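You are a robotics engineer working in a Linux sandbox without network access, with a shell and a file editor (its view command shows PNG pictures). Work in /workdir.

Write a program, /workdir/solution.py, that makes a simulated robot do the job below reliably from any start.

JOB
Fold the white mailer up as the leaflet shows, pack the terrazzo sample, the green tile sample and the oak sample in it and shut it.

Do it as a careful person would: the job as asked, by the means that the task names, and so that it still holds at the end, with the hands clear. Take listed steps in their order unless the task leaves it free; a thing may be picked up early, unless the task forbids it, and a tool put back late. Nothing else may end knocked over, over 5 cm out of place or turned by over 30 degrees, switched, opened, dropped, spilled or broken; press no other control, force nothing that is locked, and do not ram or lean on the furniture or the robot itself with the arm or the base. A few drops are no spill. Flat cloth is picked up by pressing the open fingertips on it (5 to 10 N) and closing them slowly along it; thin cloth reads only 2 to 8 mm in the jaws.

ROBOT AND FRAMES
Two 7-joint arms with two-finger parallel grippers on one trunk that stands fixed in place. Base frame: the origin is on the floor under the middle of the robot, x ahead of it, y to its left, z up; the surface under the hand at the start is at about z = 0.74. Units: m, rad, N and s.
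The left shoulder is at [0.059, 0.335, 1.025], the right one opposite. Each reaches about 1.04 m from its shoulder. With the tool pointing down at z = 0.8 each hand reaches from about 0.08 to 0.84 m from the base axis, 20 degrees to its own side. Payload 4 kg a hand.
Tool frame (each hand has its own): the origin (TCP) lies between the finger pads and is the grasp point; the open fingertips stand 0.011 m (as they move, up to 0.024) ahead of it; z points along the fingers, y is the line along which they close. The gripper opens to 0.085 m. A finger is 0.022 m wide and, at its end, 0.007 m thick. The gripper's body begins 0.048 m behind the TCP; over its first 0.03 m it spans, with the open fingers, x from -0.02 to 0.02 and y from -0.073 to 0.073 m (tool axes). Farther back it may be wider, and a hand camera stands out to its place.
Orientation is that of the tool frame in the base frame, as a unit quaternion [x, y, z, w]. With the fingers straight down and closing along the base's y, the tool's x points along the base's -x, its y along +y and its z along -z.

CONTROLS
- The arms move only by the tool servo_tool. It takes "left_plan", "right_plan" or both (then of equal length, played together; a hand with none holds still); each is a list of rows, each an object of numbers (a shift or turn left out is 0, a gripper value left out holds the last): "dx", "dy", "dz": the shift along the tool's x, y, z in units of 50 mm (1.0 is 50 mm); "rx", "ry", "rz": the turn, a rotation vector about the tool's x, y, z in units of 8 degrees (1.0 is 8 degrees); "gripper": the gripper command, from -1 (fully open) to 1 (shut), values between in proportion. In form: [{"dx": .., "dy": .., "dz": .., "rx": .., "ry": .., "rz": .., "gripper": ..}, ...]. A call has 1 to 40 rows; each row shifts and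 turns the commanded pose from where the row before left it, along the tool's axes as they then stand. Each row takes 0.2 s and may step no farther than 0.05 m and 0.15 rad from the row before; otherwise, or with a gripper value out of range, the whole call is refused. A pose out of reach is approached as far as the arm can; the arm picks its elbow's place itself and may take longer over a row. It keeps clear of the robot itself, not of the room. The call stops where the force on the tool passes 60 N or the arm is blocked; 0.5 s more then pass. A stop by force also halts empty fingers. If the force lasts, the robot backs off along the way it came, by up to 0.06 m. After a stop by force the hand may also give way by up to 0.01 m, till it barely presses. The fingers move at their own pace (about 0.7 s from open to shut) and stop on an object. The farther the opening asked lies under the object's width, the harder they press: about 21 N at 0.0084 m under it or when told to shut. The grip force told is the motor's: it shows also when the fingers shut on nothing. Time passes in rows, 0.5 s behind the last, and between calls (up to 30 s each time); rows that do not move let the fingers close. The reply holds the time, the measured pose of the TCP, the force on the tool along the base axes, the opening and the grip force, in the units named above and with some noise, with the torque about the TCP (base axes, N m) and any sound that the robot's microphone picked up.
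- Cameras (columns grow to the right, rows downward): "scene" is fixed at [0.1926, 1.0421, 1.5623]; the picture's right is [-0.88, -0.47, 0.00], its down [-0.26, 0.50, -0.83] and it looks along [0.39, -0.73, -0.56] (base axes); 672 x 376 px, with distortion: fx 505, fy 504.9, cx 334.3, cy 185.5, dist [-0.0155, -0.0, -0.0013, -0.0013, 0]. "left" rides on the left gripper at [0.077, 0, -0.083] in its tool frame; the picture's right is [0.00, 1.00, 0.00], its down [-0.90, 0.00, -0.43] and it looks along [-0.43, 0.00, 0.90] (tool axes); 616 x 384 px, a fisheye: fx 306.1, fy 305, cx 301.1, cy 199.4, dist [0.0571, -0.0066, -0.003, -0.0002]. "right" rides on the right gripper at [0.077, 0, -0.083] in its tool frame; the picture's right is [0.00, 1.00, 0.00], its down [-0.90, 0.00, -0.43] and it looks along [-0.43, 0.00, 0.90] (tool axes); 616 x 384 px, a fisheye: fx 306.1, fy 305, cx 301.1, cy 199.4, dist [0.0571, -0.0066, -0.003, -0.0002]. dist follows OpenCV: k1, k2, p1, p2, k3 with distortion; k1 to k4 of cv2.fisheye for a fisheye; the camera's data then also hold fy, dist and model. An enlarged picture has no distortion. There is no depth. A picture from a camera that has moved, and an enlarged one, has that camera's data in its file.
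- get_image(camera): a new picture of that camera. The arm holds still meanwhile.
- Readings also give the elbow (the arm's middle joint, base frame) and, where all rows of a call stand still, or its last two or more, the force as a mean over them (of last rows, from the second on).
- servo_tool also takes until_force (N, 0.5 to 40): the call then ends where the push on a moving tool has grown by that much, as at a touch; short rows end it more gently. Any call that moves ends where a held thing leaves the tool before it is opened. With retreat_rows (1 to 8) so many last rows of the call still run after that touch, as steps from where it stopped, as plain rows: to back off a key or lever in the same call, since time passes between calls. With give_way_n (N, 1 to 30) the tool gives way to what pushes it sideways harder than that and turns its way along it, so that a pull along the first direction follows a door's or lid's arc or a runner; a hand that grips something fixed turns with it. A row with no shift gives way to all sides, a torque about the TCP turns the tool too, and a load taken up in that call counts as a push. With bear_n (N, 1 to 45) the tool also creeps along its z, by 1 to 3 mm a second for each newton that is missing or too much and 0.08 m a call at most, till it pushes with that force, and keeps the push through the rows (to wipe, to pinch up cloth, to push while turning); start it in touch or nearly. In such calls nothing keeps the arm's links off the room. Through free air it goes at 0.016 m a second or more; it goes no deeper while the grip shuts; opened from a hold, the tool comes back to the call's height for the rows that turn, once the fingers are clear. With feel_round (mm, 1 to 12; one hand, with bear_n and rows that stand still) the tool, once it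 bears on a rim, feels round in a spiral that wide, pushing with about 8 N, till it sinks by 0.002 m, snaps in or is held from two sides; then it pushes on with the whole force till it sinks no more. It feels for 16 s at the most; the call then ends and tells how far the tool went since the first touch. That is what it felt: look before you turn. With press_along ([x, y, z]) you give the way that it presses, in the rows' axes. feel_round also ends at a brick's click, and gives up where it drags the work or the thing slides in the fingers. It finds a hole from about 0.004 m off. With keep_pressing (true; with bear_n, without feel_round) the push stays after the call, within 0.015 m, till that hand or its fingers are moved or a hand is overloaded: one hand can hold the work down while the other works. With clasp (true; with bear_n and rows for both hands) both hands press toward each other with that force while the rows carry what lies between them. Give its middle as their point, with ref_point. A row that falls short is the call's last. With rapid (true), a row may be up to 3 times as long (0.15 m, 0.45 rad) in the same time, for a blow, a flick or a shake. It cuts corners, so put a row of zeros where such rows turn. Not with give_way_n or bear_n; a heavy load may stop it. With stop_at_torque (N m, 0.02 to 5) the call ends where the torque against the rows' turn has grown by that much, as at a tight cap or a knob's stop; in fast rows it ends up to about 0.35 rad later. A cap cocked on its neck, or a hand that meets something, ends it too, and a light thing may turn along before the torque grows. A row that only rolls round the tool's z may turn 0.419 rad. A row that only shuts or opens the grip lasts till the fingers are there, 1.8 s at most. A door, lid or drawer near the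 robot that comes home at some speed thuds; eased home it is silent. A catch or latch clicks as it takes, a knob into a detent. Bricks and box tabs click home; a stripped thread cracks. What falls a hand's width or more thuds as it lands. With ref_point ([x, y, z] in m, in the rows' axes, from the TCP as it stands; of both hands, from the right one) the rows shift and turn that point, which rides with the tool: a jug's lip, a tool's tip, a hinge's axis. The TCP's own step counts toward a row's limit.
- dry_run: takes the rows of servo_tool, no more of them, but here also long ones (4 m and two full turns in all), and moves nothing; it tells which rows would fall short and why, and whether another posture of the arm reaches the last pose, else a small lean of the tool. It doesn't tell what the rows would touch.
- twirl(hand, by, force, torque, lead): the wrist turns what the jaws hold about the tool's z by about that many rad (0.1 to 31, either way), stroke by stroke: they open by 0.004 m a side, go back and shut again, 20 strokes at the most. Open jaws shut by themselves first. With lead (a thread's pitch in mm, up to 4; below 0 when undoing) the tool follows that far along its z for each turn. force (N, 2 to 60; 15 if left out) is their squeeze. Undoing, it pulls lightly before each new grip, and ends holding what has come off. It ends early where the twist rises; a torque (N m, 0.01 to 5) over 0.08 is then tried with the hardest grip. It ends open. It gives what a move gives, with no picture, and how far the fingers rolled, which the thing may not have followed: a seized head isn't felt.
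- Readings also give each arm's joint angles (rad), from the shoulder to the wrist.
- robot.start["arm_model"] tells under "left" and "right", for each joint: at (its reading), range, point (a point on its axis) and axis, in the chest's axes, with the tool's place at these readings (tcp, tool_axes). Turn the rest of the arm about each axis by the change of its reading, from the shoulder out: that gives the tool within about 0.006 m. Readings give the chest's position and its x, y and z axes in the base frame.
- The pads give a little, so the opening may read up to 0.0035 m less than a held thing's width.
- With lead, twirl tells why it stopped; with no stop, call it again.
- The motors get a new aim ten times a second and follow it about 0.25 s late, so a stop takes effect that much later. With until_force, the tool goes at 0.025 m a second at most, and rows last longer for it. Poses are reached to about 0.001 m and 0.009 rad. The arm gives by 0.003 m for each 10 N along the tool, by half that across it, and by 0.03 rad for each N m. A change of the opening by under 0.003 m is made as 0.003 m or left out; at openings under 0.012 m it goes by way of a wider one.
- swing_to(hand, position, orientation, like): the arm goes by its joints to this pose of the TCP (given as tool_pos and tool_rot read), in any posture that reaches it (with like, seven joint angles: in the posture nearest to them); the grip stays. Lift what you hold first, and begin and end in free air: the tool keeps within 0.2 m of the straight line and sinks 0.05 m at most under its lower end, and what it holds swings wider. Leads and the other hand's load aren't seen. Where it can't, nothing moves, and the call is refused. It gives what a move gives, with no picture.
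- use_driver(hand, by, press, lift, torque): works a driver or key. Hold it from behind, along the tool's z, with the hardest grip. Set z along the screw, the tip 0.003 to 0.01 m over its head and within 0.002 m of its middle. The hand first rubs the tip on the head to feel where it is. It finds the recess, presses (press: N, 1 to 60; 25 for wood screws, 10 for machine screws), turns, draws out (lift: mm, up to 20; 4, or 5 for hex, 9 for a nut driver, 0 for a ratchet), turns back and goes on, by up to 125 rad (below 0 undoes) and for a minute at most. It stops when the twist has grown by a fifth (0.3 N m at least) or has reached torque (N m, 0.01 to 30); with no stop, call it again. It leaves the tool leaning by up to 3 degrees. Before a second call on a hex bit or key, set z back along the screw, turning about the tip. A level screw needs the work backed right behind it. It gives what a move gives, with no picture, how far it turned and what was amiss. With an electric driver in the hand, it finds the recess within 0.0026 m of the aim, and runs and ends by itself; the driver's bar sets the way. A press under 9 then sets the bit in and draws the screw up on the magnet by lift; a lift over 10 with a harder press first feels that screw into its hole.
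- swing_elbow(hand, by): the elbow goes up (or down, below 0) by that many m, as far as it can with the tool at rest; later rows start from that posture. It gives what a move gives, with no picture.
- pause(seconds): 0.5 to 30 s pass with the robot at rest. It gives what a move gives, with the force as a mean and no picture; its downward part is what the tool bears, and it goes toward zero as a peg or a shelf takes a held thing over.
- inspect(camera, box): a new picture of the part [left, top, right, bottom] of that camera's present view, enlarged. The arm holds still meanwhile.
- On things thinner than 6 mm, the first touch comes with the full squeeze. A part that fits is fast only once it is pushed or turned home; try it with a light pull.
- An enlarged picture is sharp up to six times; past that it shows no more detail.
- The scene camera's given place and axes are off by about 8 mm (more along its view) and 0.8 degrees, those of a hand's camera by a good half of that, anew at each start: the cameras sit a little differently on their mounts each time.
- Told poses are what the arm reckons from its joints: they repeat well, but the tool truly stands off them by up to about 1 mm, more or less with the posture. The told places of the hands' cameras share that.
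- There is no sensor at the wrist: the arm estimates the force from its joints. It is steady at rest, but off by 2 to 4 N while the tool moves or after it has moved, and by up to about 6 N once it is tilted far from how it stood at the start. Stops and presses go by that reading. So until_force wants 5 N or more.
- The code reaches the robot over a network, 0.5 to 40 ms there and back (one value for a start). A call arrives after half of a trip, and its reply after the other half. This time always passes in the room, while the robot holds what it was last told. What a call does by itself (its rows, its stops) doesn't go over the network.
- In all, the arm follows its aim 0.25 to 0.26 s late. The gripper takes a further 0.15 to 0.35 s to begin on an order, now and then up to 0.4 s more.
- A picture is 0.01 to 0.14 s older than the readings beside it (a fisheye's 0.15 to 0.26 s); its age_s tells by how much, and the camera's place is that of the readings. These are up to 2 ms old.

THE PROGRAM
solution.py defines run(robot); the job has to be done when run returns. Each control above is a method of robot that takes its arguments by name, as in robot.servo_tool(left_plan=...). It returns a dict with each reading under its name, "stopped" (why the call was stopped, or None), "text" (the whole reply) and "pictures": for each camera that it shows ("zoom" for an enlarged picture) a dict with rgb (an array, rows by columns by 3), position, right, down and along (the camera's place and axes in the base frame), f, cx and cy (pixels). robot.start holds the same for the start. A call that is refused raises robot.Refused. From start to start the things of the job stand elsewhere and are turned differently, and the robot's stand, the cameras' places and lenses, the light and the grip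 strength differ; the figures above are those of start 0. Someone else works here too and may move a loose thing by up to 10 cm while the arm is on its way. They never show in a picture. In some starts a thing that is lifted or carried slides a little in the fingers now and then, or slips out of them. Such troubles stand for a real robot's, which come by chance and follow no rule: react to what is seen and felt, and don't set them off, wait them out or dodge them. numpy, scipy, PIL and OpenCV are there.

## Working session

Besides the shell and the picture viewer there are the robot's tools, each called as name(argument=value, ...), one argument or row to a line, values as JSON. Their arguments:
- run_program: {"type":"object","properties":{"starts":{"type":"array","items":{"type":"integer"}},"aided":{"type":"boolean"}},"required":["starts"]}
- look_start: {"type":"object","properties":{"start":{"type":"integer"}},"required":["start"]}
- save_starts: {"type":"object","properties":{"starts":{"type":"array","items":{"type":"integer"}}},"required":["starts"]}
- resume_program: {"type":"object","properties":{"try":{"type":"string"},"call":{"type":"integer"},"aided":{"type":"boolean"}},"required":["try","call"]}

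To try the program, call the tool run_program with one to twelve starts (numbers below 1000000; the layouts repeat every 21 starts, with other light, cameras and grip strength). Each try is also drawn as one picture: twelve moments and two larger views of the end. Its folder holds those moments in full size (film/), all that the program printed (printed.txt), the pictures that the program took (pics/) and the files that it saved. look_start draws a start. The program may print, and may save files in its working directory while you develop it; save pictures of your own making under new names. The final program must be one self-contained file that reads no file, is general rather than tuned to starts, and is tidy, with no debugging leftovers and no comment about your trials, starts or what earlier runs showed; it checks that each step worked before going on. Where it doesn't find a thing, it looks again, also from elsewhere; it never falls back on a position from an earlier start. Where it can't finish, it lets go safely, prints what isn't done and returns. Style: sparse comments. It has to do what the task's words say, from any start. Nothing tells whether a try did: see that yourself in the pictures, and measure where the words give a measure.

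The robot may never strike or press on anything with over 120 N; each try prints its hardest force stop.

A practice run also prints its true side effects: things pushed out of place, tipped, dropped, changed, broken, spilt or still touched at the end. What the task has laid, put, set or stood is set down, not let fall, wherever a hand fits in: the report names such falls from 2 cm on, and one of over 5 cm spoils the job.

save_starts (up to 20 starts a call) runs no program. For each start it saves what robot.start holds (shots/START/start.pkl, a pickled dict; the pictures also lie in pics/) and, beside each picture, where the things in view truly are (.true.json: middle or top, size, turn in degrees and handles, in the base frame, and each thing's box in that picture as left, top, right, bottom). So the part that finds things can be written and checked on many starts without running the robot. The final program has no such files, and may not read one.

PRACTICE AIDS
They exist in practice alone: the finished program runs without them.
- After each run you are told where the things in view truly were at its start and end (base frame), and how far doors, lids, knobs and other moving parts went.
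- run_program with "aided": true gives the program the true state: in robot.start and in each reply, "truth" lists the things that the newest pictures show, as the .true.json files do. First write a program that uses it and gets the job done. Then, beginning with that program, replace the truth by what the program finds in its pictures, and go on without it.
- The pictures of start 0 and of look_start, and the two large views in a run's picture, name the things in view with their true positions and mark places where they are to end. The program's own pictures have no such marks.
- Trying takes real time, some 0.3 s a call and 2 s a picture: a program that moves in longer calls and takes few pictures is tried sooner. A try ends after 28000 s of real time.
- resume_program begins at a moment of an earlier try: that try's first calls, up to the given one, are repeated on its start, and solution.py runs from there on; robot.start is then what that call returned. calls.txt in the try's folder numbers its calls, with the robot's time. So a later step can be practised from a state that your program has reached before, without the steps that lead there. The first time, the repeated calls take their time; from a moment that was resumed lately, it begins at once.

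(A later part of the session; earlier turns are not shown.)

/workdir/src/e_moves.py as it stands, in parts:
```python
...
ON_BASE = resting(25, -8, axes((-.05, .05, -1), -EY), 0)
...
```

run_program(
  starts=[2,4],
  aided=true,
)

```text
start 2: the program ran to its end; ended at 856 s after 423 calls; force stops 0; side effects: none; picture: runs/051_start2/film.png
truly, at the start (base frame, m): white mailer middle [0.597, -0.017, 0.741], turned -96.0 degrees; terrazzo sample middle [0.745, -0.25, 0.748], turned -16.0 degrees; white mailer inside top [0.601, -0.018, 0.743], turned -96.0 degrees; green tile sample middle [0.643, -0.361, 0.748], turned -31.0 degrees; oak sample middle [0.689, 0.275, 0.748], turned 137.0 degrees; white mailer left front ear middle [0.526, 0.104, 0.741], turned to -0.0 degrees (shut 90.0, open 0.0); white mailer left wall top middle [0.616, 0.147, 0.741], turned to -0.0 degrees (shut 90.0, open 0.0); white mailer left inner wall middle [0.62, 0.184, 0.741], turned to -0.0 degrees (shut 90.0, open 0.0); white mailer left outer wall middle [0.612, 0.11, 0.741], turned to -0.0 degrees (shut 90.0, open 0.0); white mailer front wall middle [0.512, -0.008, 0.741], turned to 0.0 degrees (shut 90.0, open 0.0); white mailer left back ear middle [0.694, 0.085, 0.741], turned to 0.0 degrees (shut 90.0, open 0.0); white mailer right inner wall middle [0.575, -0.219, 0.741], turned to -0.0 degrees (shut 90.0, open 0.0); white mailer right wall top middle [0.579, -0.182, 0.741], turned to -0.0 degrees (shut 90.0, open 0.0); white mailer right front ear middle [0.501, -0.12, 0.741], turned to -0.0 degrees (shut 90.0, open 0.0); white mailer right outer wall middle [0.583, -0.145, 0.741], turned to -0.0 degrees (shut 90.0, open 0.0); white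 mailer back wall middle [0.683, -0.027, 0.741], turned to -0.0 degrees (shut 90.0, open 0.0)
truly, at the end (base frame, m): white mailer middle [0.495, -0.007, 0.741], turned -82.0 degrees; terrazzo sample middle [0.745, -0.25, 0.748], turned -16.0 degrees; white mailer inside top [0.499, -0.006, 0.743], turned -82.0 degrees; green tile sample middle [0.643, -0.361, 0.748], turned -31.0 degrees; oak sample middle [0.689, 0.275, 0.748], turned 137.0 degrees; white mailer tuck flap middle [0.501, -0.006, 0.932], turned to 0.6 degrees (shut 90.0, open 0.0); white mailer left lid wing middle [0.516, 0.105, 0.856], turned to -0.0 degrees (shut 90.0, open 0.0); white mailer right lid wing middle [0.545, -0.108, 0.856], turned to 1.4 degrees (shut 90.0, open 0.0); white mailer lid middle [0.53, -0.002, 0.857], turned to 23.0 degrees (shut 90.0, open 0.0); white mailer right wall top middle [0.507, -0.096, 0.811], turned to 89.2 degrees (shut 90.0, open 0.0); white mailer right outer wall middle [0.507, -0.099, 0.776], turned to 89.6 degrees (shut 90.0, open 0.0); white mailer right front ear middle [0.478, -0.1, 0.775], turned to 89.4 degrees (shut 90.0, open 0.0); white mailer right inner wall middle [0.507, -0.092, 0.777], turned to 90.3 degrees (shut 90.0, open 0.0); white mailer left back ear middle [0.512, 0.09, 0.775], turned to 80.8 degrees (shut 90.0, open 0.0); white mailer left front ear middle [0.453, 0.08, 0.775], turned to 85.6 degrees (shut 90.0, open 0.0); white mailer left inner wall middle [0.467, 0.194, 0.742], turned to 0.4 degrees (shut 90.0, open 0.0)
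truly, parts that move: white mailer left front ear turns from 90 (shut) to 0 (open) degrees: -0 at the start, -24 to 145.6 on the way, 85.6 at the end; white mailer left wall top turns from 90 (shut) to 0 (open) degrees: -0 at the start, -0.4 to 0.5 on the way, -0.4 at the end; white mailer left inner wall turns from 90 (shut) to 0 (open) degrees: -0 at the start, -0 to 0.7 on the way, 0.4 at the end; white mailer left outer wall turns from 90 (shut) to 0 (open) degrees: -0 at the start, -1.7 to 0.5 on the way, 0.3 at the end; white mailer front wall turns from 90 (shut) to 0 (open) degrees: 0 at the start, 0 to 145.2 on the way, 88.3 at the end; white mailer left back ear turns from 90 (shut) to 0 (open) degrees: 0 at the start, -10.4 to 137 on the way, 80.8 at the end; white mailer right inner wall turns from 90 (shut) to 0 (open) degrees: -0 at the start, -0 to 127.3 on the way, 90.3 at the end; white mailer right wall top turns from 90 (shut) to 0 (open) degrees: -0 at the start, -0.4 to 91.7 on the way, 89.2 at the end

start 4: the program ran to its end; ended at 1498 s after 715 calls; force stops 0; side effects: none; picture: runs/051_start4/film.png
truly, at the start (base frame, m): white mailer middle [0.568, 0.154, 0.741], turned -108.0 degrees; terrazzo sample middle [0.637, -0.215, 0.748], turned -153.0 degrees; white mailer inside top [0.571, 0.152, 0.743], turned -108.0 degrees; green tile sample middle [0.672, -0.343, 0.748], turned -124.0 degrees; oak sample middle [0.576, 0.436, 0.748], turned 44.0 degrees; white mailer left front ear middle [0.521, 0.287, 0.741], turned to -0.0 degrees (shut 90.0, open 0.0); white mailer front wall middle [0.486, 0.18, 0.741], turned to 0.0 degrees (shut 90.0, open 0.0); white mailer left outer wall middle [0.606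, 0.276, 0.741], turned to -0.0 degrees (shut 90.0, open 0.0); white mailer left wall top middle [0.618, 0.312, 0.741], turned to -0.0 degrees (shut 90.0, open 0.0); white mailer left inner wall middle [0.629, 0.347, 0.741], turned to -0.0 degrees (shut 90.0, open 0.0); white mailer right inner wall middle [0.506, -0.04, 0.741], turned to -0.0 degrees (shut 90.0, open 0.0); white mailer right front ear middle [0.453, 0.072, 0.741], turned to -0.0 degrees (shut 90.0, open 0.0); white mailer left back ear middle [0.682, 0.235, 0.741], turned to 0.0 degrees (shut 90.0, open 0.0); white mailer right wall top middle [0.517, -0.005, 0.741], turned to -0.0 degrees (shut 90.0, open 0.0); white mailer back wall middle [0.65, 0.128, 0.741], turned to -0.0 degrees (shut 90.0, open 0.0); white mailer right outer wall middle [0.529, 0.032, 0.741], turned to -0.0 degrees (shut 90.0, open 0.0)
truly, at the end (base frame, m): white mailer middle [0.482, -0.004, 0.741], turned -91.0 degrees; oak sample middle [0.475, -0.003, 0.783], turned 89.0 degrees; white mailer right wall top middle [0.481, -0.094, 0.81], turned to 91.0 degrees (shut 90.0, open 0.0); white mailer left wall top middle [0.483, 0.086, 0.81], turned to 90.9 degrees (shut 90.0, open 0.0); white mailer right lid wing middle [0.476, -0.086, 0.804], turned to 88.4 degrees (shut 90.0, open 0.0); white mailer left lid wing middle [0.478, 0.079, 0.804], turned to 88.3 degrees (shut 90.0, open 0.0); white mailer lid middle [0.486, -0.004, 0.828], turned to 68.5 degrees (shut 90.0, open 0.0); white mailer tuck flap middle [0.415, -0.003, 0.826], turned to 58.6 degrees (shut 90.0, open 0.0); white mailer right outer wall middle [0.481, -0.097, 0.776], turned to 89.6 degrees (shut 90.0, open 0.0); white mailer left outer wall middle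 [0.484, 0.09, 0.776], turned to 89.6 degrees (shut 90.0, open 0.0)
truly, parts that move: white mailer left front ear turns from 90 (shut) to 0 (open) degrees: -0 at the start, -21.8 to 151.2 on the way, 89.5 at the end; white mailer front wall turns from 90 (shut) to 0 (open) degrees: 0 at the start, 0 to 144.4 on the way, 90.7 at the end; white mailer left outer wall turns from 90 (shut) to 0 (open) degrees: -0 at the start, -2.5 to 90.4 on the way, 89.6 at the end; white mailer left wall top turns from 90 (shut) to 0 (open) degrees: -0 at the start, -0.4 to 93.8 on the way, 90.9 at the end; white mailer left inner wall turns from 90 (shut) to 0 (open) degrees: -0 at the start, -0 to 124.9 on the way, 89.2 at the end; white mailer right inner wall turns from 90 (shut) to 0 (open) degrees: -0 at the start, -0 to 125.7 on the way, 87.9 at the end; white mailer right front ear turns from 90 (shut) to 0 (open) degrees: -0 at the start, -21.8 to 146.3 on the way, 89.4 at the end; white mailer left back ear turns from 90 (shut) to 0 (open) degrees: 0 at the start, -12.6 to 139.8 on the way, 89.4 at the end
```

```bash
cd /workdir; dev/s 051
```

```text
### /workdir/runs/051_start2
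find the blank; make room; raise the front wall; raise the back wall; Backing off: the back wall did not lift.; NOT DONE 0; fold the right ears in; fold the left ears in; raise the right wall; latch the right wall; !! call 308 ['heard: click']; #308 687s o8.5 F32 g6 ; raise the left wall; !! call 326 servo_tool stopped in row 9 (right hand): the force on the tool changed by as much as was asked; the commanded pose now lies on the row; Backing off: a move was cut short (stopped in row 9 (right hand): the force on the tool changed by as much as was asked; the commanded pose now lies o; NOT DONE 0; !! call 350 servo_tool stopped in row 14 (right hand): the force on the tool changed by as much as was asked; the commanded pose now lies on the ro; Backing off: a move was cut short (stopped in row 14 (right hand): the force on the tool changed by as much as was asked; the commanded pose now lies ; NOT DONE 1; !! call 374 servo_tool stopped in row 15 (right hand): the force on the tool changed by as much as was asked; the commanded pose now lies on the ro; Backing off: a move was cut short (stopped in row 15 (right hand): the force on the tool changed by as much as was asked; the commanded pose now lies ; NOT DONE 2; !! call 398 servo_tool stopped in row 14 (right hand): the force on the tool changed by as much as was asked; the commanded pose now lies on the ro; Backing off: a move was cut short (stopped in row 14 (right hand): the force on the tool changed by as much as was asked; the commanded pose now lies ; NOT DONE 3; Stopped: 4 tries did not work. Not done: raise the left wall, latch the left wall, lay the lid back, pack the terrazzo sample, pack the green tile sam; 
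#414 842s LOOK 0.46 (493.8 -5.3 -82.3) err [-0.8  1.5 -0.3] f=88 b=90 lid=9 fe=90/85 be=90/80 o=90/1 t=92/-1 i=88/-1 w=1/-0 | true: lid=23
NOT DONE 3
Stopped: 4 tries did not work. Not done: raise the left wall, latch the left wall, lay the lid back, pack the terrazzo sample, pack the green tile sample, pack the oak sample, fold the wings in, shut the lid
### /workdir/runs/051_start4
find the blank; make room; drag green tile [ 672. -344. 740.] [ 624. -380. 740.]; drag terrazzo [ 636. -212. 740.] [ 672. -224. 740.]; raise the front wall; raise the back wall; Backing off: the back wall did not lift.; NOT DONE 0; fold the right ears in; fold the left ears in; raise the right wall; latch the right wall; !! call 327 ['heard: click']; #327 725s o8.5 F32 g0 ; raise the left wall; latch the left wall; !! call 399 ['heard: click']; #399 841s o8.5 F32 g5 ; lay the lid back; pack the terrazzo sample; !! call 471 servo_tool stopped in row 16 (right hand): the force on the tool changed by as much as was asked; the commanded pose now lies on the ro; #471 959s stack 18.7 ; pack the green tile sample; !! call 504 servo_tool stopped in row 13 (right hand): the force on the tool changed by as much as was asked; the commanded pose now lies on the ro; #504 1011s stack 34.6 ; pack the oak sample; !! call 537 servo_tool stopped in row 10 (right hand): the force on the tool changed by as much as was asked; the commanded pose now lies on the ro; #537 1060s stack 50.6 ; fold the wings in; NOT DONE 0; shut the lid; NOT DONE 0; NOT DONE 1; NOT DONE 2; NOT DONE 3; Stopped: 4 tries did not work. Not done: shut the lid; 
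#706 1480s LOOK 0.38 (482.4 -3.5 -90.8) err [-0.   0.1  0.1] f=90 b=92 lid=67 tuck=87 fe=90/90 be=90/90 o=90/90 t=92/92 i=88/88 w=73/73 | true: wL=88 wR=88 tuck=59
NOT DONE 3
Stopped: 4 tries did not work. Not done: shut the lid
```

```bash
cd /workdir
grep -v '^   find\|^   sample' runs/051_start2/log.txt | cut -c1-190 | sed -n '1,130p' | awk '/raise the back/{p=1} p' | head -100
```

```text
== raise the back wall
#80 161s CONFIRM 0.68 74 0.9 (484.2 -0.5 -89.8) err [-1.   1.7 -0.4] f=86 fe=-10/-10 | true: 
#84 181s 108 | r [ 91.5 -35.2 152.3] o85 F[0 1 0] j[ -17   62 -123] | l [-20.3 -22.7   4.6] o0 F[-4  0 36] j[64 43 84]
      T (485.4 -2.4 -89.2)  tilt 0
#94 200s LOOK 0.67 (484.4 -0.9 -89.8) err [-1.2  1.7 -0.6] f=86 fe=-9/-10 | true: 
#99 221s 108 | r [ 92.7 -35.1 152. ] o85 F[1 1 0] j[ -17   62 -123] | l [-20.6 -22.7   4.5] o0 F[-2  0 36] j[64 43 84]
      T (485.6 -2.6 -89.2)  tilt 0
#109 239s LOOK 0.68 (484.4 -1.1 -89.8) err [-1.2  1.5 -0.6] f=85 fe=-9/-10 | true: 
#114 263s 108 | r [ 91.9 -34.3 151.9] o85 F[1 3 0] j[ -17   62 -123] | l [-20.6 -23.7   4.4] o0 F[-3 -2 36] j[63 43 84]
      T (484.2 -3.0 -90.0)  tilt 0
#124 281s LOOK 0.68 (482.6 -1.7 -90.3) err [-1.6  1.5 -0.3] f=86 b=3 lid=2 tuck=2 fe=-9/-10 be=0/-1 o=1/-0 | true: 
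Backing off: the back wall did not lift.
#141 307s LOOK 0.95 (479.6 -0.0 -90.4) err [-1.5  1.7 -0.5] f=83 b=2 lid=3 tuck=1 fe=-9/-9 be=-1/-1 w=-1/-1 | true: 
NOT DONE 0
#146 312s SURVEY (479.6 -0.0 -90.4) err [-1.4  2.  -0.4] f=83 b=2 lid=3 tuck=1 fe=-9/-9 be=-1/-1 w=-1/-1 | true:  t[ 745 -250  748  -16    0] g[ 643 -361  748  -31    0] o[689 275 748 137   
#152 325s CONFIRM 0.69 74 0.7 (479.6 -0.0 -90.4) err [-1.6  1.8 -0.4] f=83 b=2 lid=3 tuck=1 fe=-9/-9 be=-1/-1 w=-1/-1 | true: 
#156 345s 108 | r [ 90.3 -35.7 152.1] o85 F[2 3 2] j[ -17   62 -125] | l [-22.5 -25.5   4.6] o0 F[-3 -2 39] j[60 39 87]
      T (480.7 -2.1 -90.1) wR=5 back=96 lid=21 tilt 0
#166 363s LOOK 0.71 (480.1 -0.6 -90.7) err [-1.1  1.4 -0.7] f=83 b=40 lid=5 tuck=1 fe=-8/-9 be=-1/-1 o=1/-0 w=-1/-1 | true: lid=9
#173 385s back | r [ 92.7 -75.2  65.7] o86 F[ 0  6 11] j[-28  39 -91] | l [-202.5   -1.7    2.6] o0 F[-2 -2 46] j[ 49  37 128]
      T (481.1 -2.0 -90.0) wR=13 lid=18 tilt 0
#188 421s LOOK 0.78 (479.7 -0.8 -90.5) err [-1.3  1.5 -0.5] f=77 b=85 lid=8 fe=-10/-10 be=-2/-2 w=0/-1 | true: 
== fold the right ears in
#194 435s CONFIRM 0.87 109 1.2 (479.7 -0.8 -90.5) err [-1.   1.3 -0.4] f=77 b=85 lid=8 fe=-10/-10 be=-2/-2 w=0/-1 | true: 
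#196 443s ear | r [ 64.4 -24.9  12.6] o0 F[5 2 1] j[ 46  17 145] | l [-202.5   -1.8    2.5] o0 F[-3 -3 47] j[ 48  36 128]
      T (480.8 -2.2 -90.0) feR=152 front=81 tilt 0
#202 462s ear | r [64.9 19.9 12.7] o0 F[4 1 2] j[ 44  25 149] | l [-202.4   -1.8    2.5] o0 F[-3 -3 47] j[ 48  36 129]
      T (480.8 -2.2 -90.0) beR=143 feR=90 back=82 tilt 0
#217 485s LOOK 0.78 (479.4 -0.8 -90.5) err [-1.6  1.5 -0.5] f=80 b=79 lid=10 fe=89/-10 be=85/-2 w=1/-1 | true: 
== fold the left ears in
#223 504s CONFIRM 0.78 103 1.0 (479.4 -0.8 -90.5) err [-1.3  1.4 -0.6] f=80 b=79 lid=10 fe=89/-10 be=85/-2 w=1/-1 | true: 
#225 512s ear | r [199.6  -4.6   2.1] o0 F[ 6 -3 49] j[ 52  37 123] | l [-68.7 -24.8  12.1] o0 F[0 2 1] j[ 46  20 146]
      T (480.9 -2.3 -90.0) feL=145 tilt 0
#231 532s ear | r [199.4  -4.6   2.1] o0 F[ 6 -2 49] j[ 52  37 123] | l [-68.4  19.9  11.9] o0 F[1 1 0] j[ 45  28 149]
      T (480.8 -2.0 -90.0) beL=137 feL=86 back=83 tilt 0
#246 557s LOOK 0.77 (479.4 -0.7 -90.5) err [-1.6  1.3 -0.5] f=81 b=80 lid=10 fe=88/85 be=84/81 w=1/-1 | true: 
== raise the right wall
#252 576s CONFIRM 0.61 64 0.1 (479.4 -0.7 -90.5) err [-1.4  1.3 -0.5] f=81 b=80 lid=10 fe=88/85 be=84/81 w=1/-1 | true: 
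#254 580s preload | r [206.6 -28.    2.5] o62 F[11  1  2] j[ 54  39 115] | l [-26.6 -10.1   3. ] o0 F[-3 -2 29] j[ 53  48 102]
      T (480.8 -2.0 -90.0)  tilt 0
#257 585s curled | r [164.1 -27.7  71.7] o60 F[3 1 1] j[ 42  36 132] | l [-26.6 -10.    3. ] o0 F[-2 -2 29] j[ 53  48 102]
      T (480.8 -2.0 -90.0) iR=56 tR=8 oR=4 tilt 0
#267 595s LOOK 0.56 (479.3 -0.8 -90.5) err [-1.5  1.4 -0.5] f=81 b=80 lid=10 fe=89/85 be=84/80 o=1/1 i=30/-1 w=1/-1 | true: 
#269 600s hook | r [201.2 -23.3  42. ] o48 F[4 1 2] j[ 37  35 155] | l [-26.6  -9.8   3. ] o0 F[-2 -2 29] j[ 53  48 102]
      T (481.2 -2.2 -90.0)  tilt 0
#272 606s side | r [ 43.6 -21.9 131.3] o48 F[4 3 2] j[ 31  27 136] | l [-26.6  -9.7   3. ] o0 F[-2 -2 29] j[ 53  48 102]
      T (481.3 -2.1 -89.9) iR=50 tR=8 tilt 0
#286 625s LOOK 0.71 (479.7 -1.0 -90.5) err [-1.3  1.3 -0.5] f=81 b=80 lid=10 fe=89/85 be=85/81 o=42/1 i=31/-1 w=1/-1 | true: 
== latch the right wall
#292 641s CONFIRM 0.70 97 0.6 (479.7 -1.0 -90.5) err [-1.6  1.1 -0.6] f=81 b=80 lid=10 fe=89/85 be=85/81 o=42/1 i=31/-1 w=1/-1 | true: 
#299 667s straight | r [199.3 -42.4 211.2] o85 F[0 1 1] j[ 32  69 128] | l [-201.    -2.5    2.2] o0 F[-3 -2 46] j[ 50  38 127]
      T (481.2 -2.3 -90.1) front=86 back=84 tilt 0
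   !! call 308 servo_tool None ['heard: click']
#308 687s o8.5 F32 g6 | r [92.1 15.3  9.7] o10 F[ 5  3 31] j[93 39 58] | l [-201.    -2.3    2.2] o0 F[-3 -1 46] j[ 50  38 127]
      T (481.2 -2.4 -90.1) oR=90 iR=90 beR=89 tR=90 back=88 front=88 tilt 0
#323 705s LOOK 0.62 (479.4 -1.3 -90.6) err [-1.6  1.  -0.6] f=89 b=88 lid=10 fe=90/85 be=90/80 o=90/1 t=92/-1 i=88/-1 w=1/-1 | true: 
== raise the left wall
   !! call 326 servo_tool stopped in row 9 (right hand): the force on the tool changed by as much as was asked; the commanded pose now lies on the row's line, as far along as the tool got []
Backing off: a move was cut short (stopped in row 9 (right hand): the force on the tool changed by as much as was asked; the commanded pose now lies on the row's line, as far along as the to
#342 733s LOOK 0.45 (479.3 -1.2 -90.7) err [-1.4  1.5 -0.4] f=91 b=89 lid=8 fe=90/86 be=90/80 o=90/1 t=92/-1 i=88/-1 w=1/-0 | true: lid=18
NOT DONE 0
#347 739s SURVEY (479.3 -1.2 -90.7) err [-1.2  1.6 -0.7] f=91 b=89 lid=8 fe=90/86 be=90/80 o=90/1 t=92/-1 i=88/-1 w=1/-0 | true: lid=18 t[ 745 -250  748  -16    0] g[ 643 -361  748  -31    0
   !! call 350 servo_tool stopped in row 14 (right hand): the force on the tool changed by as much as was asked; the commanded pose now lies on the row's line, as far along as the tool got [
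Backing off: a move was cut short (stopped in row 14 (right hand): the force on the tool changed by as much as was asked; the commanded pose now lies on the row's line, as far along as the t
#366 769s LOOK 0.43 (481.9 -2.2 -88.8) err [-1.4  1.4 -0.4] f=89 b=89 lid=8 fe=90/86 be=90/80 o=90/1 t=92/-1 i=88/-1 w=1/-0 | true: lid=21
NOT DONE 1
#371 775s SURVEY (481.9 -2.2 -88.8) err [-1.   1.7 -0.8] f=89 b=89 lid=8 fe=90/86 be=90/80 o=90/1 t=92/-1 i=88/-1 w=1/-0 | true: lid=21 t[ 745 -250  748  -16    0] g[ 643 -361  748  -31    0
   !! call 374 servo_tool stopped in row 15 (right hand): the force on the tool changed by as much as was asked; the commanded pose now lies on the row's line, as far along as the tool got [
Backing off: a move was cut short (stopped in row 15 (right hand): the force on the tool changed by as much as was asked; the commanded pose now lies on the row's line, as far along as the t
#390 806s LOOK 0.46 (486.7 -3.9 -86.0) err [-1.5  1.1  0. ] f=88 b=89 lid=10 fe=90/85 be=90/80 o=90/2 t=92/-1 i=88/-1 w=1/-0 | true: lid=22
NOT DONE 2
#395 812s SURVEY (486.7 -3.9 -86.0) err [-1.5  1.1  0. ] f=88 b=89 lid=10 fe=90/85 be=90/80 o=90/2 t=92/-1 i=88/-1 w=1/-0 | true: lid=22 t[ 745 -250  748  -16    0] g[ 643 -361  748  -31    
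   !! call 398 servo_tool stopped in row 14 (right hand): the force on the tool changed by as much as was asked; the commanded pose now lies on the row's line, as far along as the tool got [
Backing off: a move was cut short (stopped in row 14 (right hand): the force on the tool changed by as much as was asked; the commanded pose now lies on the row's line, as far along as the t
#414 842s LOOK 0.46 (493.8 -5.3 -82.3) err [-0.8  1.5 -0.3] f=88 b=90 lid=9 fe=90/85 be=90/80 o=90/1 t=92/-1 i=88/-1 w=1/-0 | true: lid=23
NOT DONE 3
Stopped: 4 tries did not work. Not done: raise the left wall, latch the left wall, lay the lid back, pack the terrazzo sample, pack the green tile sample, pack the oak sample, fold the wings
```

View /workdir/runs/051_start2/film.png

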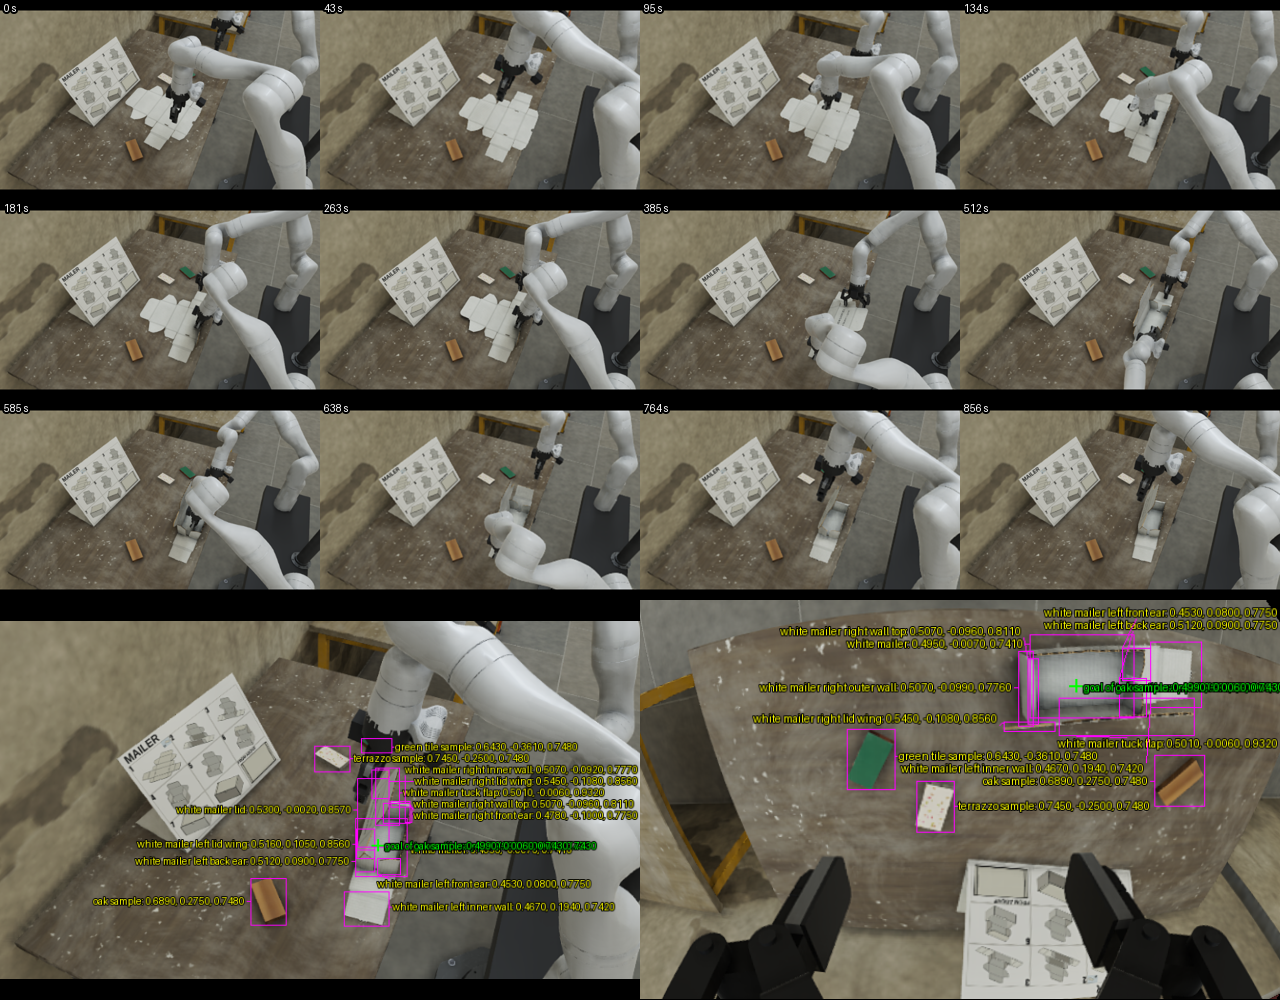

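```bash
cd /workdir; grep -v '^   find\|^   sample' runs/051_start4/log.txt | cut -c1-175 | awk '/raise the back/{p=1} /fold the right ears/{p=0} /fold the wings/{p=1} p' | head -110; echo; cut -c1-170 runs/047_start12/log.txt | head -30
```

```text
== raise the back wall
#98 205s CONFIRM 0.67 74 0.4 (483.5 5.8 -90.6) err [-0.3  0.2  0. ] f=86 fe=-10/-9 | true: 
#102 225s 108 | r [ 90.9 -34.6 154.3] o85 F[ 1  1 -2] j[ -15   62 -127] | l [-20.2 -23.1   4.4] o0 F[-3  0 33] j[61 40 87]
      T (483.8 5.4 -90.6)  tilt 0
#112 242s LOOK 0.73 (483.7 5.4 -90.6) err [-0.5  0.   0. ] f=77 fe=-9/-9 | true: front=85
#117 265s 108 | r [ 90.4 -34.  154.1] o85 F[ 1  1 -1] j[ -17   63 -125] | l [-20.3 -23.    4.4] o0 F[-3  0 33] j[61 40 87]
      T (484.2 5.2 -90.6) front=85 tilt 0
#127 283s LOOK 0.69 (484.1 5.4 -90.6) err [-0.1  0.2 -0. ] f=85 fe=-8/-9 o=1/0 | true: 
#132 305s 108 | r [ 90.5 -33.4 154.3] o85 F[ 0  2 -1] j[ -18   63 -125] | l [-20.  -23.    4.3] o0 F[-2  0 32] j[61 40 87]
      T (484.2 4.8 -90.6)  tilt 0
#142 322s LOOK 0.73 (483.8 5.0 -90.5) err [-0.4  0.2  0.1] f=78 fe=-8/-9 o=1/0 | true: front=85
Backing off: the back wall did not lift.
#159 346s LOOK 0.95 (480.5 9.3 -91.0) err [-0.4  0.4  0.3] f=83 fe=-7/-8 i=-1/-1 | true: 
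NOT DONE 0
#164 352s SURVEY (480.5 9.3 -91.0) err [-0.5  0.3  0. ] f=83 fe=-7/-8 i=-1/-1 | true:  t[ 671 -226  748 -153    0] g[ 624 -378  748 -124    0] o[576 436 748  44   0]
#170 366s CONFIRM 0.70 83 0.5 (480.5 9.3 -91.0) err [-0.3  0.3  0.2] f=83 fe=-7/-8 i=-1/-1 | true: 
#174 385s 108 | r [ 93.1 -33.4 152.4] o87 F[ 3 -1  3] j[ -17   61 -126] | l [-19.9 -27.9   4.2] o0 F[-4 -3 38] j[61 38 87]
      T (480.2 8.7 -91.3) wR=7 back=97 lid=16 tilt 0
#184 402s LOOK 0.66 (480.2 8.7 -91.5) err [-0.   0.1 -0.1] f=77 b=38 fe=-7/-8 o=2/0 | true: front=82
#191 424s back | r [ 93.7 -74.3  63.8] o87 F[-2  4  4] j[-31  40 -91] | l [-199.6   -4.2    2.3] o0 F[-3 -2 46] j[ 49  38 130]
      T (480.1 8.7 -91.3) wR=13 beL=-4 lid=17 tilt 0
#206 460s LOOK 0.86 (479.5 8.7 -91.3) err [-0.5  0.4 -0.1] f=77 b=84 lid=5 fe=-8/-8 be=-2/-2 o=1/1 t=-1/-1 i=-1/-1 | true: 
== fold the wings in
#541 1073s wings | r [ 80.1  23.3 135.2] o3 F[-1  2 -2] j[  6  52 -41] | l [-79.6  23.2 133.5] o3 F[0 1 0] j[  6  52 -36]
      T (490.2 2.0 -91.9) wL=94 wR=93 lid=-4 back=91 tilt 0
#544 1082s lowered | r [ 81.9 -13.1  92.7] o3 F[ 0  0 -2] j[ 110   81 -160] | l [-81.6 -13.2  91.3] o3 F[ 4  0 -1] j[-43 -33 -16]
      T (489.2 1.8 -91.2) wL=90 wR=91 lid=42 back=91 tilt 0
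#558 1106s LOOK 0.40 (488.1 1.8 -91.3) err [-0.7  0.4  0. ] f=90 b=90 lid=19 tuck=-2 fe=90/90 be=90/90 o=90/90 t=92/92 i=88/88 w=69/56 | true: 
NOT DONE 0
#562 1131s wings | r [ 80.   16.4 132.5] o3 F[ 0 -1 -6] j[ 49  62 -76] | l [-79.6  15.9 132.7] o3 F[ 1 -1  0] j[ 11  48 -43]
      T (486.2 1.0 -91.2) wR=94 wL=93 lid=1 tilt 0
#565 1137s lowered | r [ 82.1 -17.2  85.8] o3 F[ 1  0 -5] j[ 114   80 -171] | l [-81.5 -18.4  87.2] o3 F[4 0 3] j[-27 -31 -43]
      T (489.4 1.2 -91.0) wR=91 wL=90 lid=47 tilt 0
#579 1167s LOOK 0.40 (488.6 1.6 -90.9) err [-0.8 -0.2  0. ] f=90 b=91 lid=25 tuck=-1 fe=90/90 be=90/90 o=90/90 t=92/92 i=88/88 w=86/85 | true: 
== shut the lid
#585 1203s bent | r [ 56.4 -26.9 143.5] o3 F[-2 -1 -5] j[-10  30  58] | l [-24.7  64.4  34.9] o0 F[0 0 0] j[-30  69  20]
      T (491.2 -3.0 -90.5) tuck=91 tilt 1
#596 1227s LOOK 0.51 (488.4 -3.4 -90.8) err [-1.  -0.4  0.2] f=90 b=91 lid=23 tuck=50 fe=90/90 be=90/90 o=90/90 t=92/92 i=88/88 w=85/85 | true: 
#599 1242s squeezed | r [ 14.8  -8.7 106.4] o47 F[ 3 -3  2] j[40 58 20] | l [-30.4  65.9  34.9] o0 F[-1  2  1] j[-31  68  20]
      T (491.6 -3.4 -89.6) tuck=111 lid=50 wR=88 tilt 0
#602 1246s entered | r [ 15.8 -10.3  92.2] o47 F[ 1  2 -1] j[59 43 -5] | l [-29.6  64.7  34.8] o0 F[-1  1  0] j[-30  68  20]
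      T (491.4 -3.3 -89.6) tuck=121 lid=53 wR=88 wL=88 tilt 0
#605 1249s opened | r [ 15.5 -31.4 101.7] o70 F[1 3 0] j[37 60 21] | l [-29.4  64.4  34.8] o0 F[ 0  0 -1] j[-30  68  20]
      T (482.4 -4.0 -91.0) tuck=82 lid=51 wR=88 tilt 0
#608 1252s pressed | r [ 15.5 -38.5  74. ] o71 F[3 1 4] j[39 55 19] | l [-29.4  64.4  34.9] o0 F[ 0  1 -1] j[-30  68  20]
      T (482.4 -4.0 -91.0) lid=84 tuck=60 wR=88 tilt 0
#622 1279s LOOK 0.36 (481.8 -3.4 -90.8) err [-0.6  0.2  0.1] f=90 b=92 lid=66 tuck=87 fe=90/90 be=90/90 o=90/90 t=92/92 i=88/88 w=85/85 | true: tuck=60
NOT DONE 0
#631 1290s LOOK 0.55 (482.1 -3.5 -90.8) err [-0.3  0.1  0.1] f=90 b=92 lid=65 tuck=62 fe=90/90 be=90/90 o=90/90 t=92/92 i=88/88 w=72/73 | true: wL=88 wR=88
#636 1319s pressed | r [ 15.  -38.3  74.3] o72 F[1 1 4] j[36 54 20] | l [-25.3  63.7  35.2] o0 F[0 1 0] j[-28  66  18]
      T (482.4 -3.6 -90.8) lid=84 tuck=60 wL=88 wR=88 tilt 0
#650 1346s LOOK 0.38 (482.0 -3.6 -90.8) err [-0.4  0.   0.1] f=91 b=92 lid=69 tuck=88 fe=90/90 be=90/90 o=90/90 t=92/92 i=88/88 w=73/73 | true: wL=88 wR=88 tuck=59
NOT DONE 1
#659 1356s LOOK 0.54 (482.5 -3.6 -90.8) err [ 0.1 -0.   0. ] f=91 b=92 lid=68 tuck=60 fe=90/90 be=90/90 o=90/90 t=92/92 i=88/88 w=73/74 | true: wL=88 wR=88
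#664 1386s pressed | r [ 15.1 -39.5  74.3] o72 F[1 1 4] j[33 52 23] | l [-23.8  63.1  35.9] o0 F[ 0  0 -1] j[-28  66  18]
      T (482.4 -3.6 -90.8) lid=85 tuck=59 wL=88 wR=88 tilt 0
#678 1413s LOOK 0.37 (482.0 -3.4 -90.8) err [-0.4  0.2  0.1] f=90 b=92 lid=68 tuck=88 fe=90/90 be=90/90 o=90/90 t=92/92 i=88/88 w=73/74 | true: wL=88 wR=88 tuck=59
NOT DONE 2
#687 1423s LOOK 0.54 (482.6 -3.5 -90.8) err [0.2 0.1 0.1] f=90 b=92 lid=68 tuck=60 fe=90/90 be=90/90 o=90/90 t=92/92 i=88/88 w=73/74 | true: wL=88 wR=88
#692 1452s pressed | r [ 14.7 -40.   74.3] o72 F[2 1 3] j[31 51 24] | l [-23.9  62.4  36.1] o0 F[-1  1  0] j[-28  66  18]
      T (482.4 -3.6 -90.8) lid=85 tuck=59 wL=88 wR=88 tilt 0
#706 1480s LOOK 0.38 (482.4 -3.5 -90.8) err [-0.   0.1  0.1] f=90 b=92 lid=67 tuck=87 fe=90/90 be=90/90 o=90/90 t=92/92 i=88/88 w=73/73 | true: wL=88 wR=88 tuck=59
NOT DONE 3
Stopped: 4 tries did not work. Not done: shut the lid

down dev n 1.2 z 0.9 o 84.7 Fn -1.3 Fz 0.8 (474.6 -2.1 -91.0) wR=0.0 lid=-0.0 back=-0.0
pre 3 0 dev n 1.5 z 1.5 o 85.1 Fn 0.6 Fz 2.4 (474.7 -2.1 -91.3) wR=-0.0 lid=-0.0 back=0.0
   12 dev n 0.3 z 0.2 o 84.7 Fn 0.1 Fz -0.5 (474.7 -2.1 -91.3) wR=-0.0 lid=-0.0 back=0.0
down dev n 0.7 z -0.2 o 84.7 Fn -1.3 Fz -0.2 (475.1 -2.3 -90.9) wR=-0.0 lid=-0.0 back=0.0
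pre 5 0 dev n 4.5 z 1.1 o 85.1 Fn 4.0 Fz -0.2 (475.4 -2.3 -90.8) wR=0.1 lid=0.1 back=0.5
   12 dev n 3.9 z 1.0 o 85.1 Fn 2.9 Fz 0.1 (475.1 -2.3 -90.9) wR=2.9 lid=5.9 back=8.3
down dev n 0.6 z -0.1 o 85.1 Fn 0.1 Fz 0.6 (475.4 -2.3 -90.8) wR=-0.5 lid=0.5 back=0.1
pre 7 0 dev n 6.4 z 2.4 o 85.1 Fn 7.4 Fz 0.4 (475.4 -2.3 -90.8) wR=-0.3 lid=0.5 back=1.1
   12 dev n 5.7 z 2.3 o 85.8 Fn 6.4 Fz 0.3 (474.8 -2.6 -91.0) wR=3.8 lid=7.1 back=8.1
down dev n 0.7 z 1.0 o 85.1 Fn -0.6 Fz 0.6 (474.8 -2.6 -91.0) wR=-0.7 lid=0.7 back=0.1
pre 5 -1 dev n 4.7 z 0.6 o 85.1 Fn 6.3 Fz -1.0 (474.8 -2.6 -91.0) wR=-0.7 lid=0.7 back=0.2
   12 dev n 4.1 z 0.6 o 85.1 Fn 6.1 Fz -0.2 (474.7 -2.8 -91.3) wR=2.8 lid=6.3 back=8.0
down dev n 0.3 z 1.0 o 85.1 Fn -0.7 Fz 1.9 (474.7 -2.8 -91.3) wR=-0.7 lid=0.6 back=0.1
pre 7 -1 dev n 6.7 z 1.5 o 85.8 Fn 8.9 Fz -0.9 (474.7 -2.8 -91.3) wR=-0.7 lid=0.6 back=0.4
   12 dev n 5.8 z 2.5 o 85.8 Fn 8.3 Fz 0.4 (474.7 -2.8 -91.3) wR=3.7 lid=7.4 back=7.8
down dev n 0.4 z 0.7 o 85.1 Fn -0.1 Fz 2.4 (474.7 -3.1 -91.3) wR=-0.6 lid=0.5 back=0.2
pre 9 -1 dev n 8.2 z 2.3 o 85.8 Fn 11.0 Fz 0.1 (474.7 -3.1 -91.3) wR=-0.5 lid=0.5 back=0.6
   12 dev n 7.3 z 2.3 o 85.8 Fn 10.0 Fz 0.0 (474.4 -3.1 -91.4) wR=4.3 lid=7.6 back=7.3
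down dev n 0.3 z 0.8 o 85.1 Fn 0.6 Fz 1.2 (474.4 -3.1 -91.4) wR=-0.3 lid=0.6 back=-0.0
pre 12 -1 dev n 9.9 z 3.3 o 85.8 Fn 13.3 Fz -0.5 (473.3 -3.3 -91.7) wR=-0.1 lid=0.6 back=0.8
   12 dev n 8.9 z 3.1 o 85.8 Fn 10.8 Fz 1.4 (473.3 -3.3 -91.7) wR=4.8 lid=8.3 back=6.9
full 21 dev n 4.8 z 1.2 o 85.1 Fn 7.6 Fz 1.6 (473.3 -3.3 -91.7) wR=3.4 lid=11.6 back=13.0
full 42 dev n 3.7 z 2.7 o 85.8 Fn 6.6 Fz 2.6 (473.3 -3.3 -91.7) wR=4.1 lid=15.0 back=31.0
full 66 dev n 1.6 z 2.1 o 85.1 Fn 3.7 Fz 3.5 (473.3 -3.3 -91.7) wR=4.1 back=54.8 lid=13.2
full 108 dev n 0.1 z 2.8 o 85.8 Fn 0.5 Fz 6.9 (473.3 -3.3 -91.7) wR=5.0 back=99.8 lid=12.0
```

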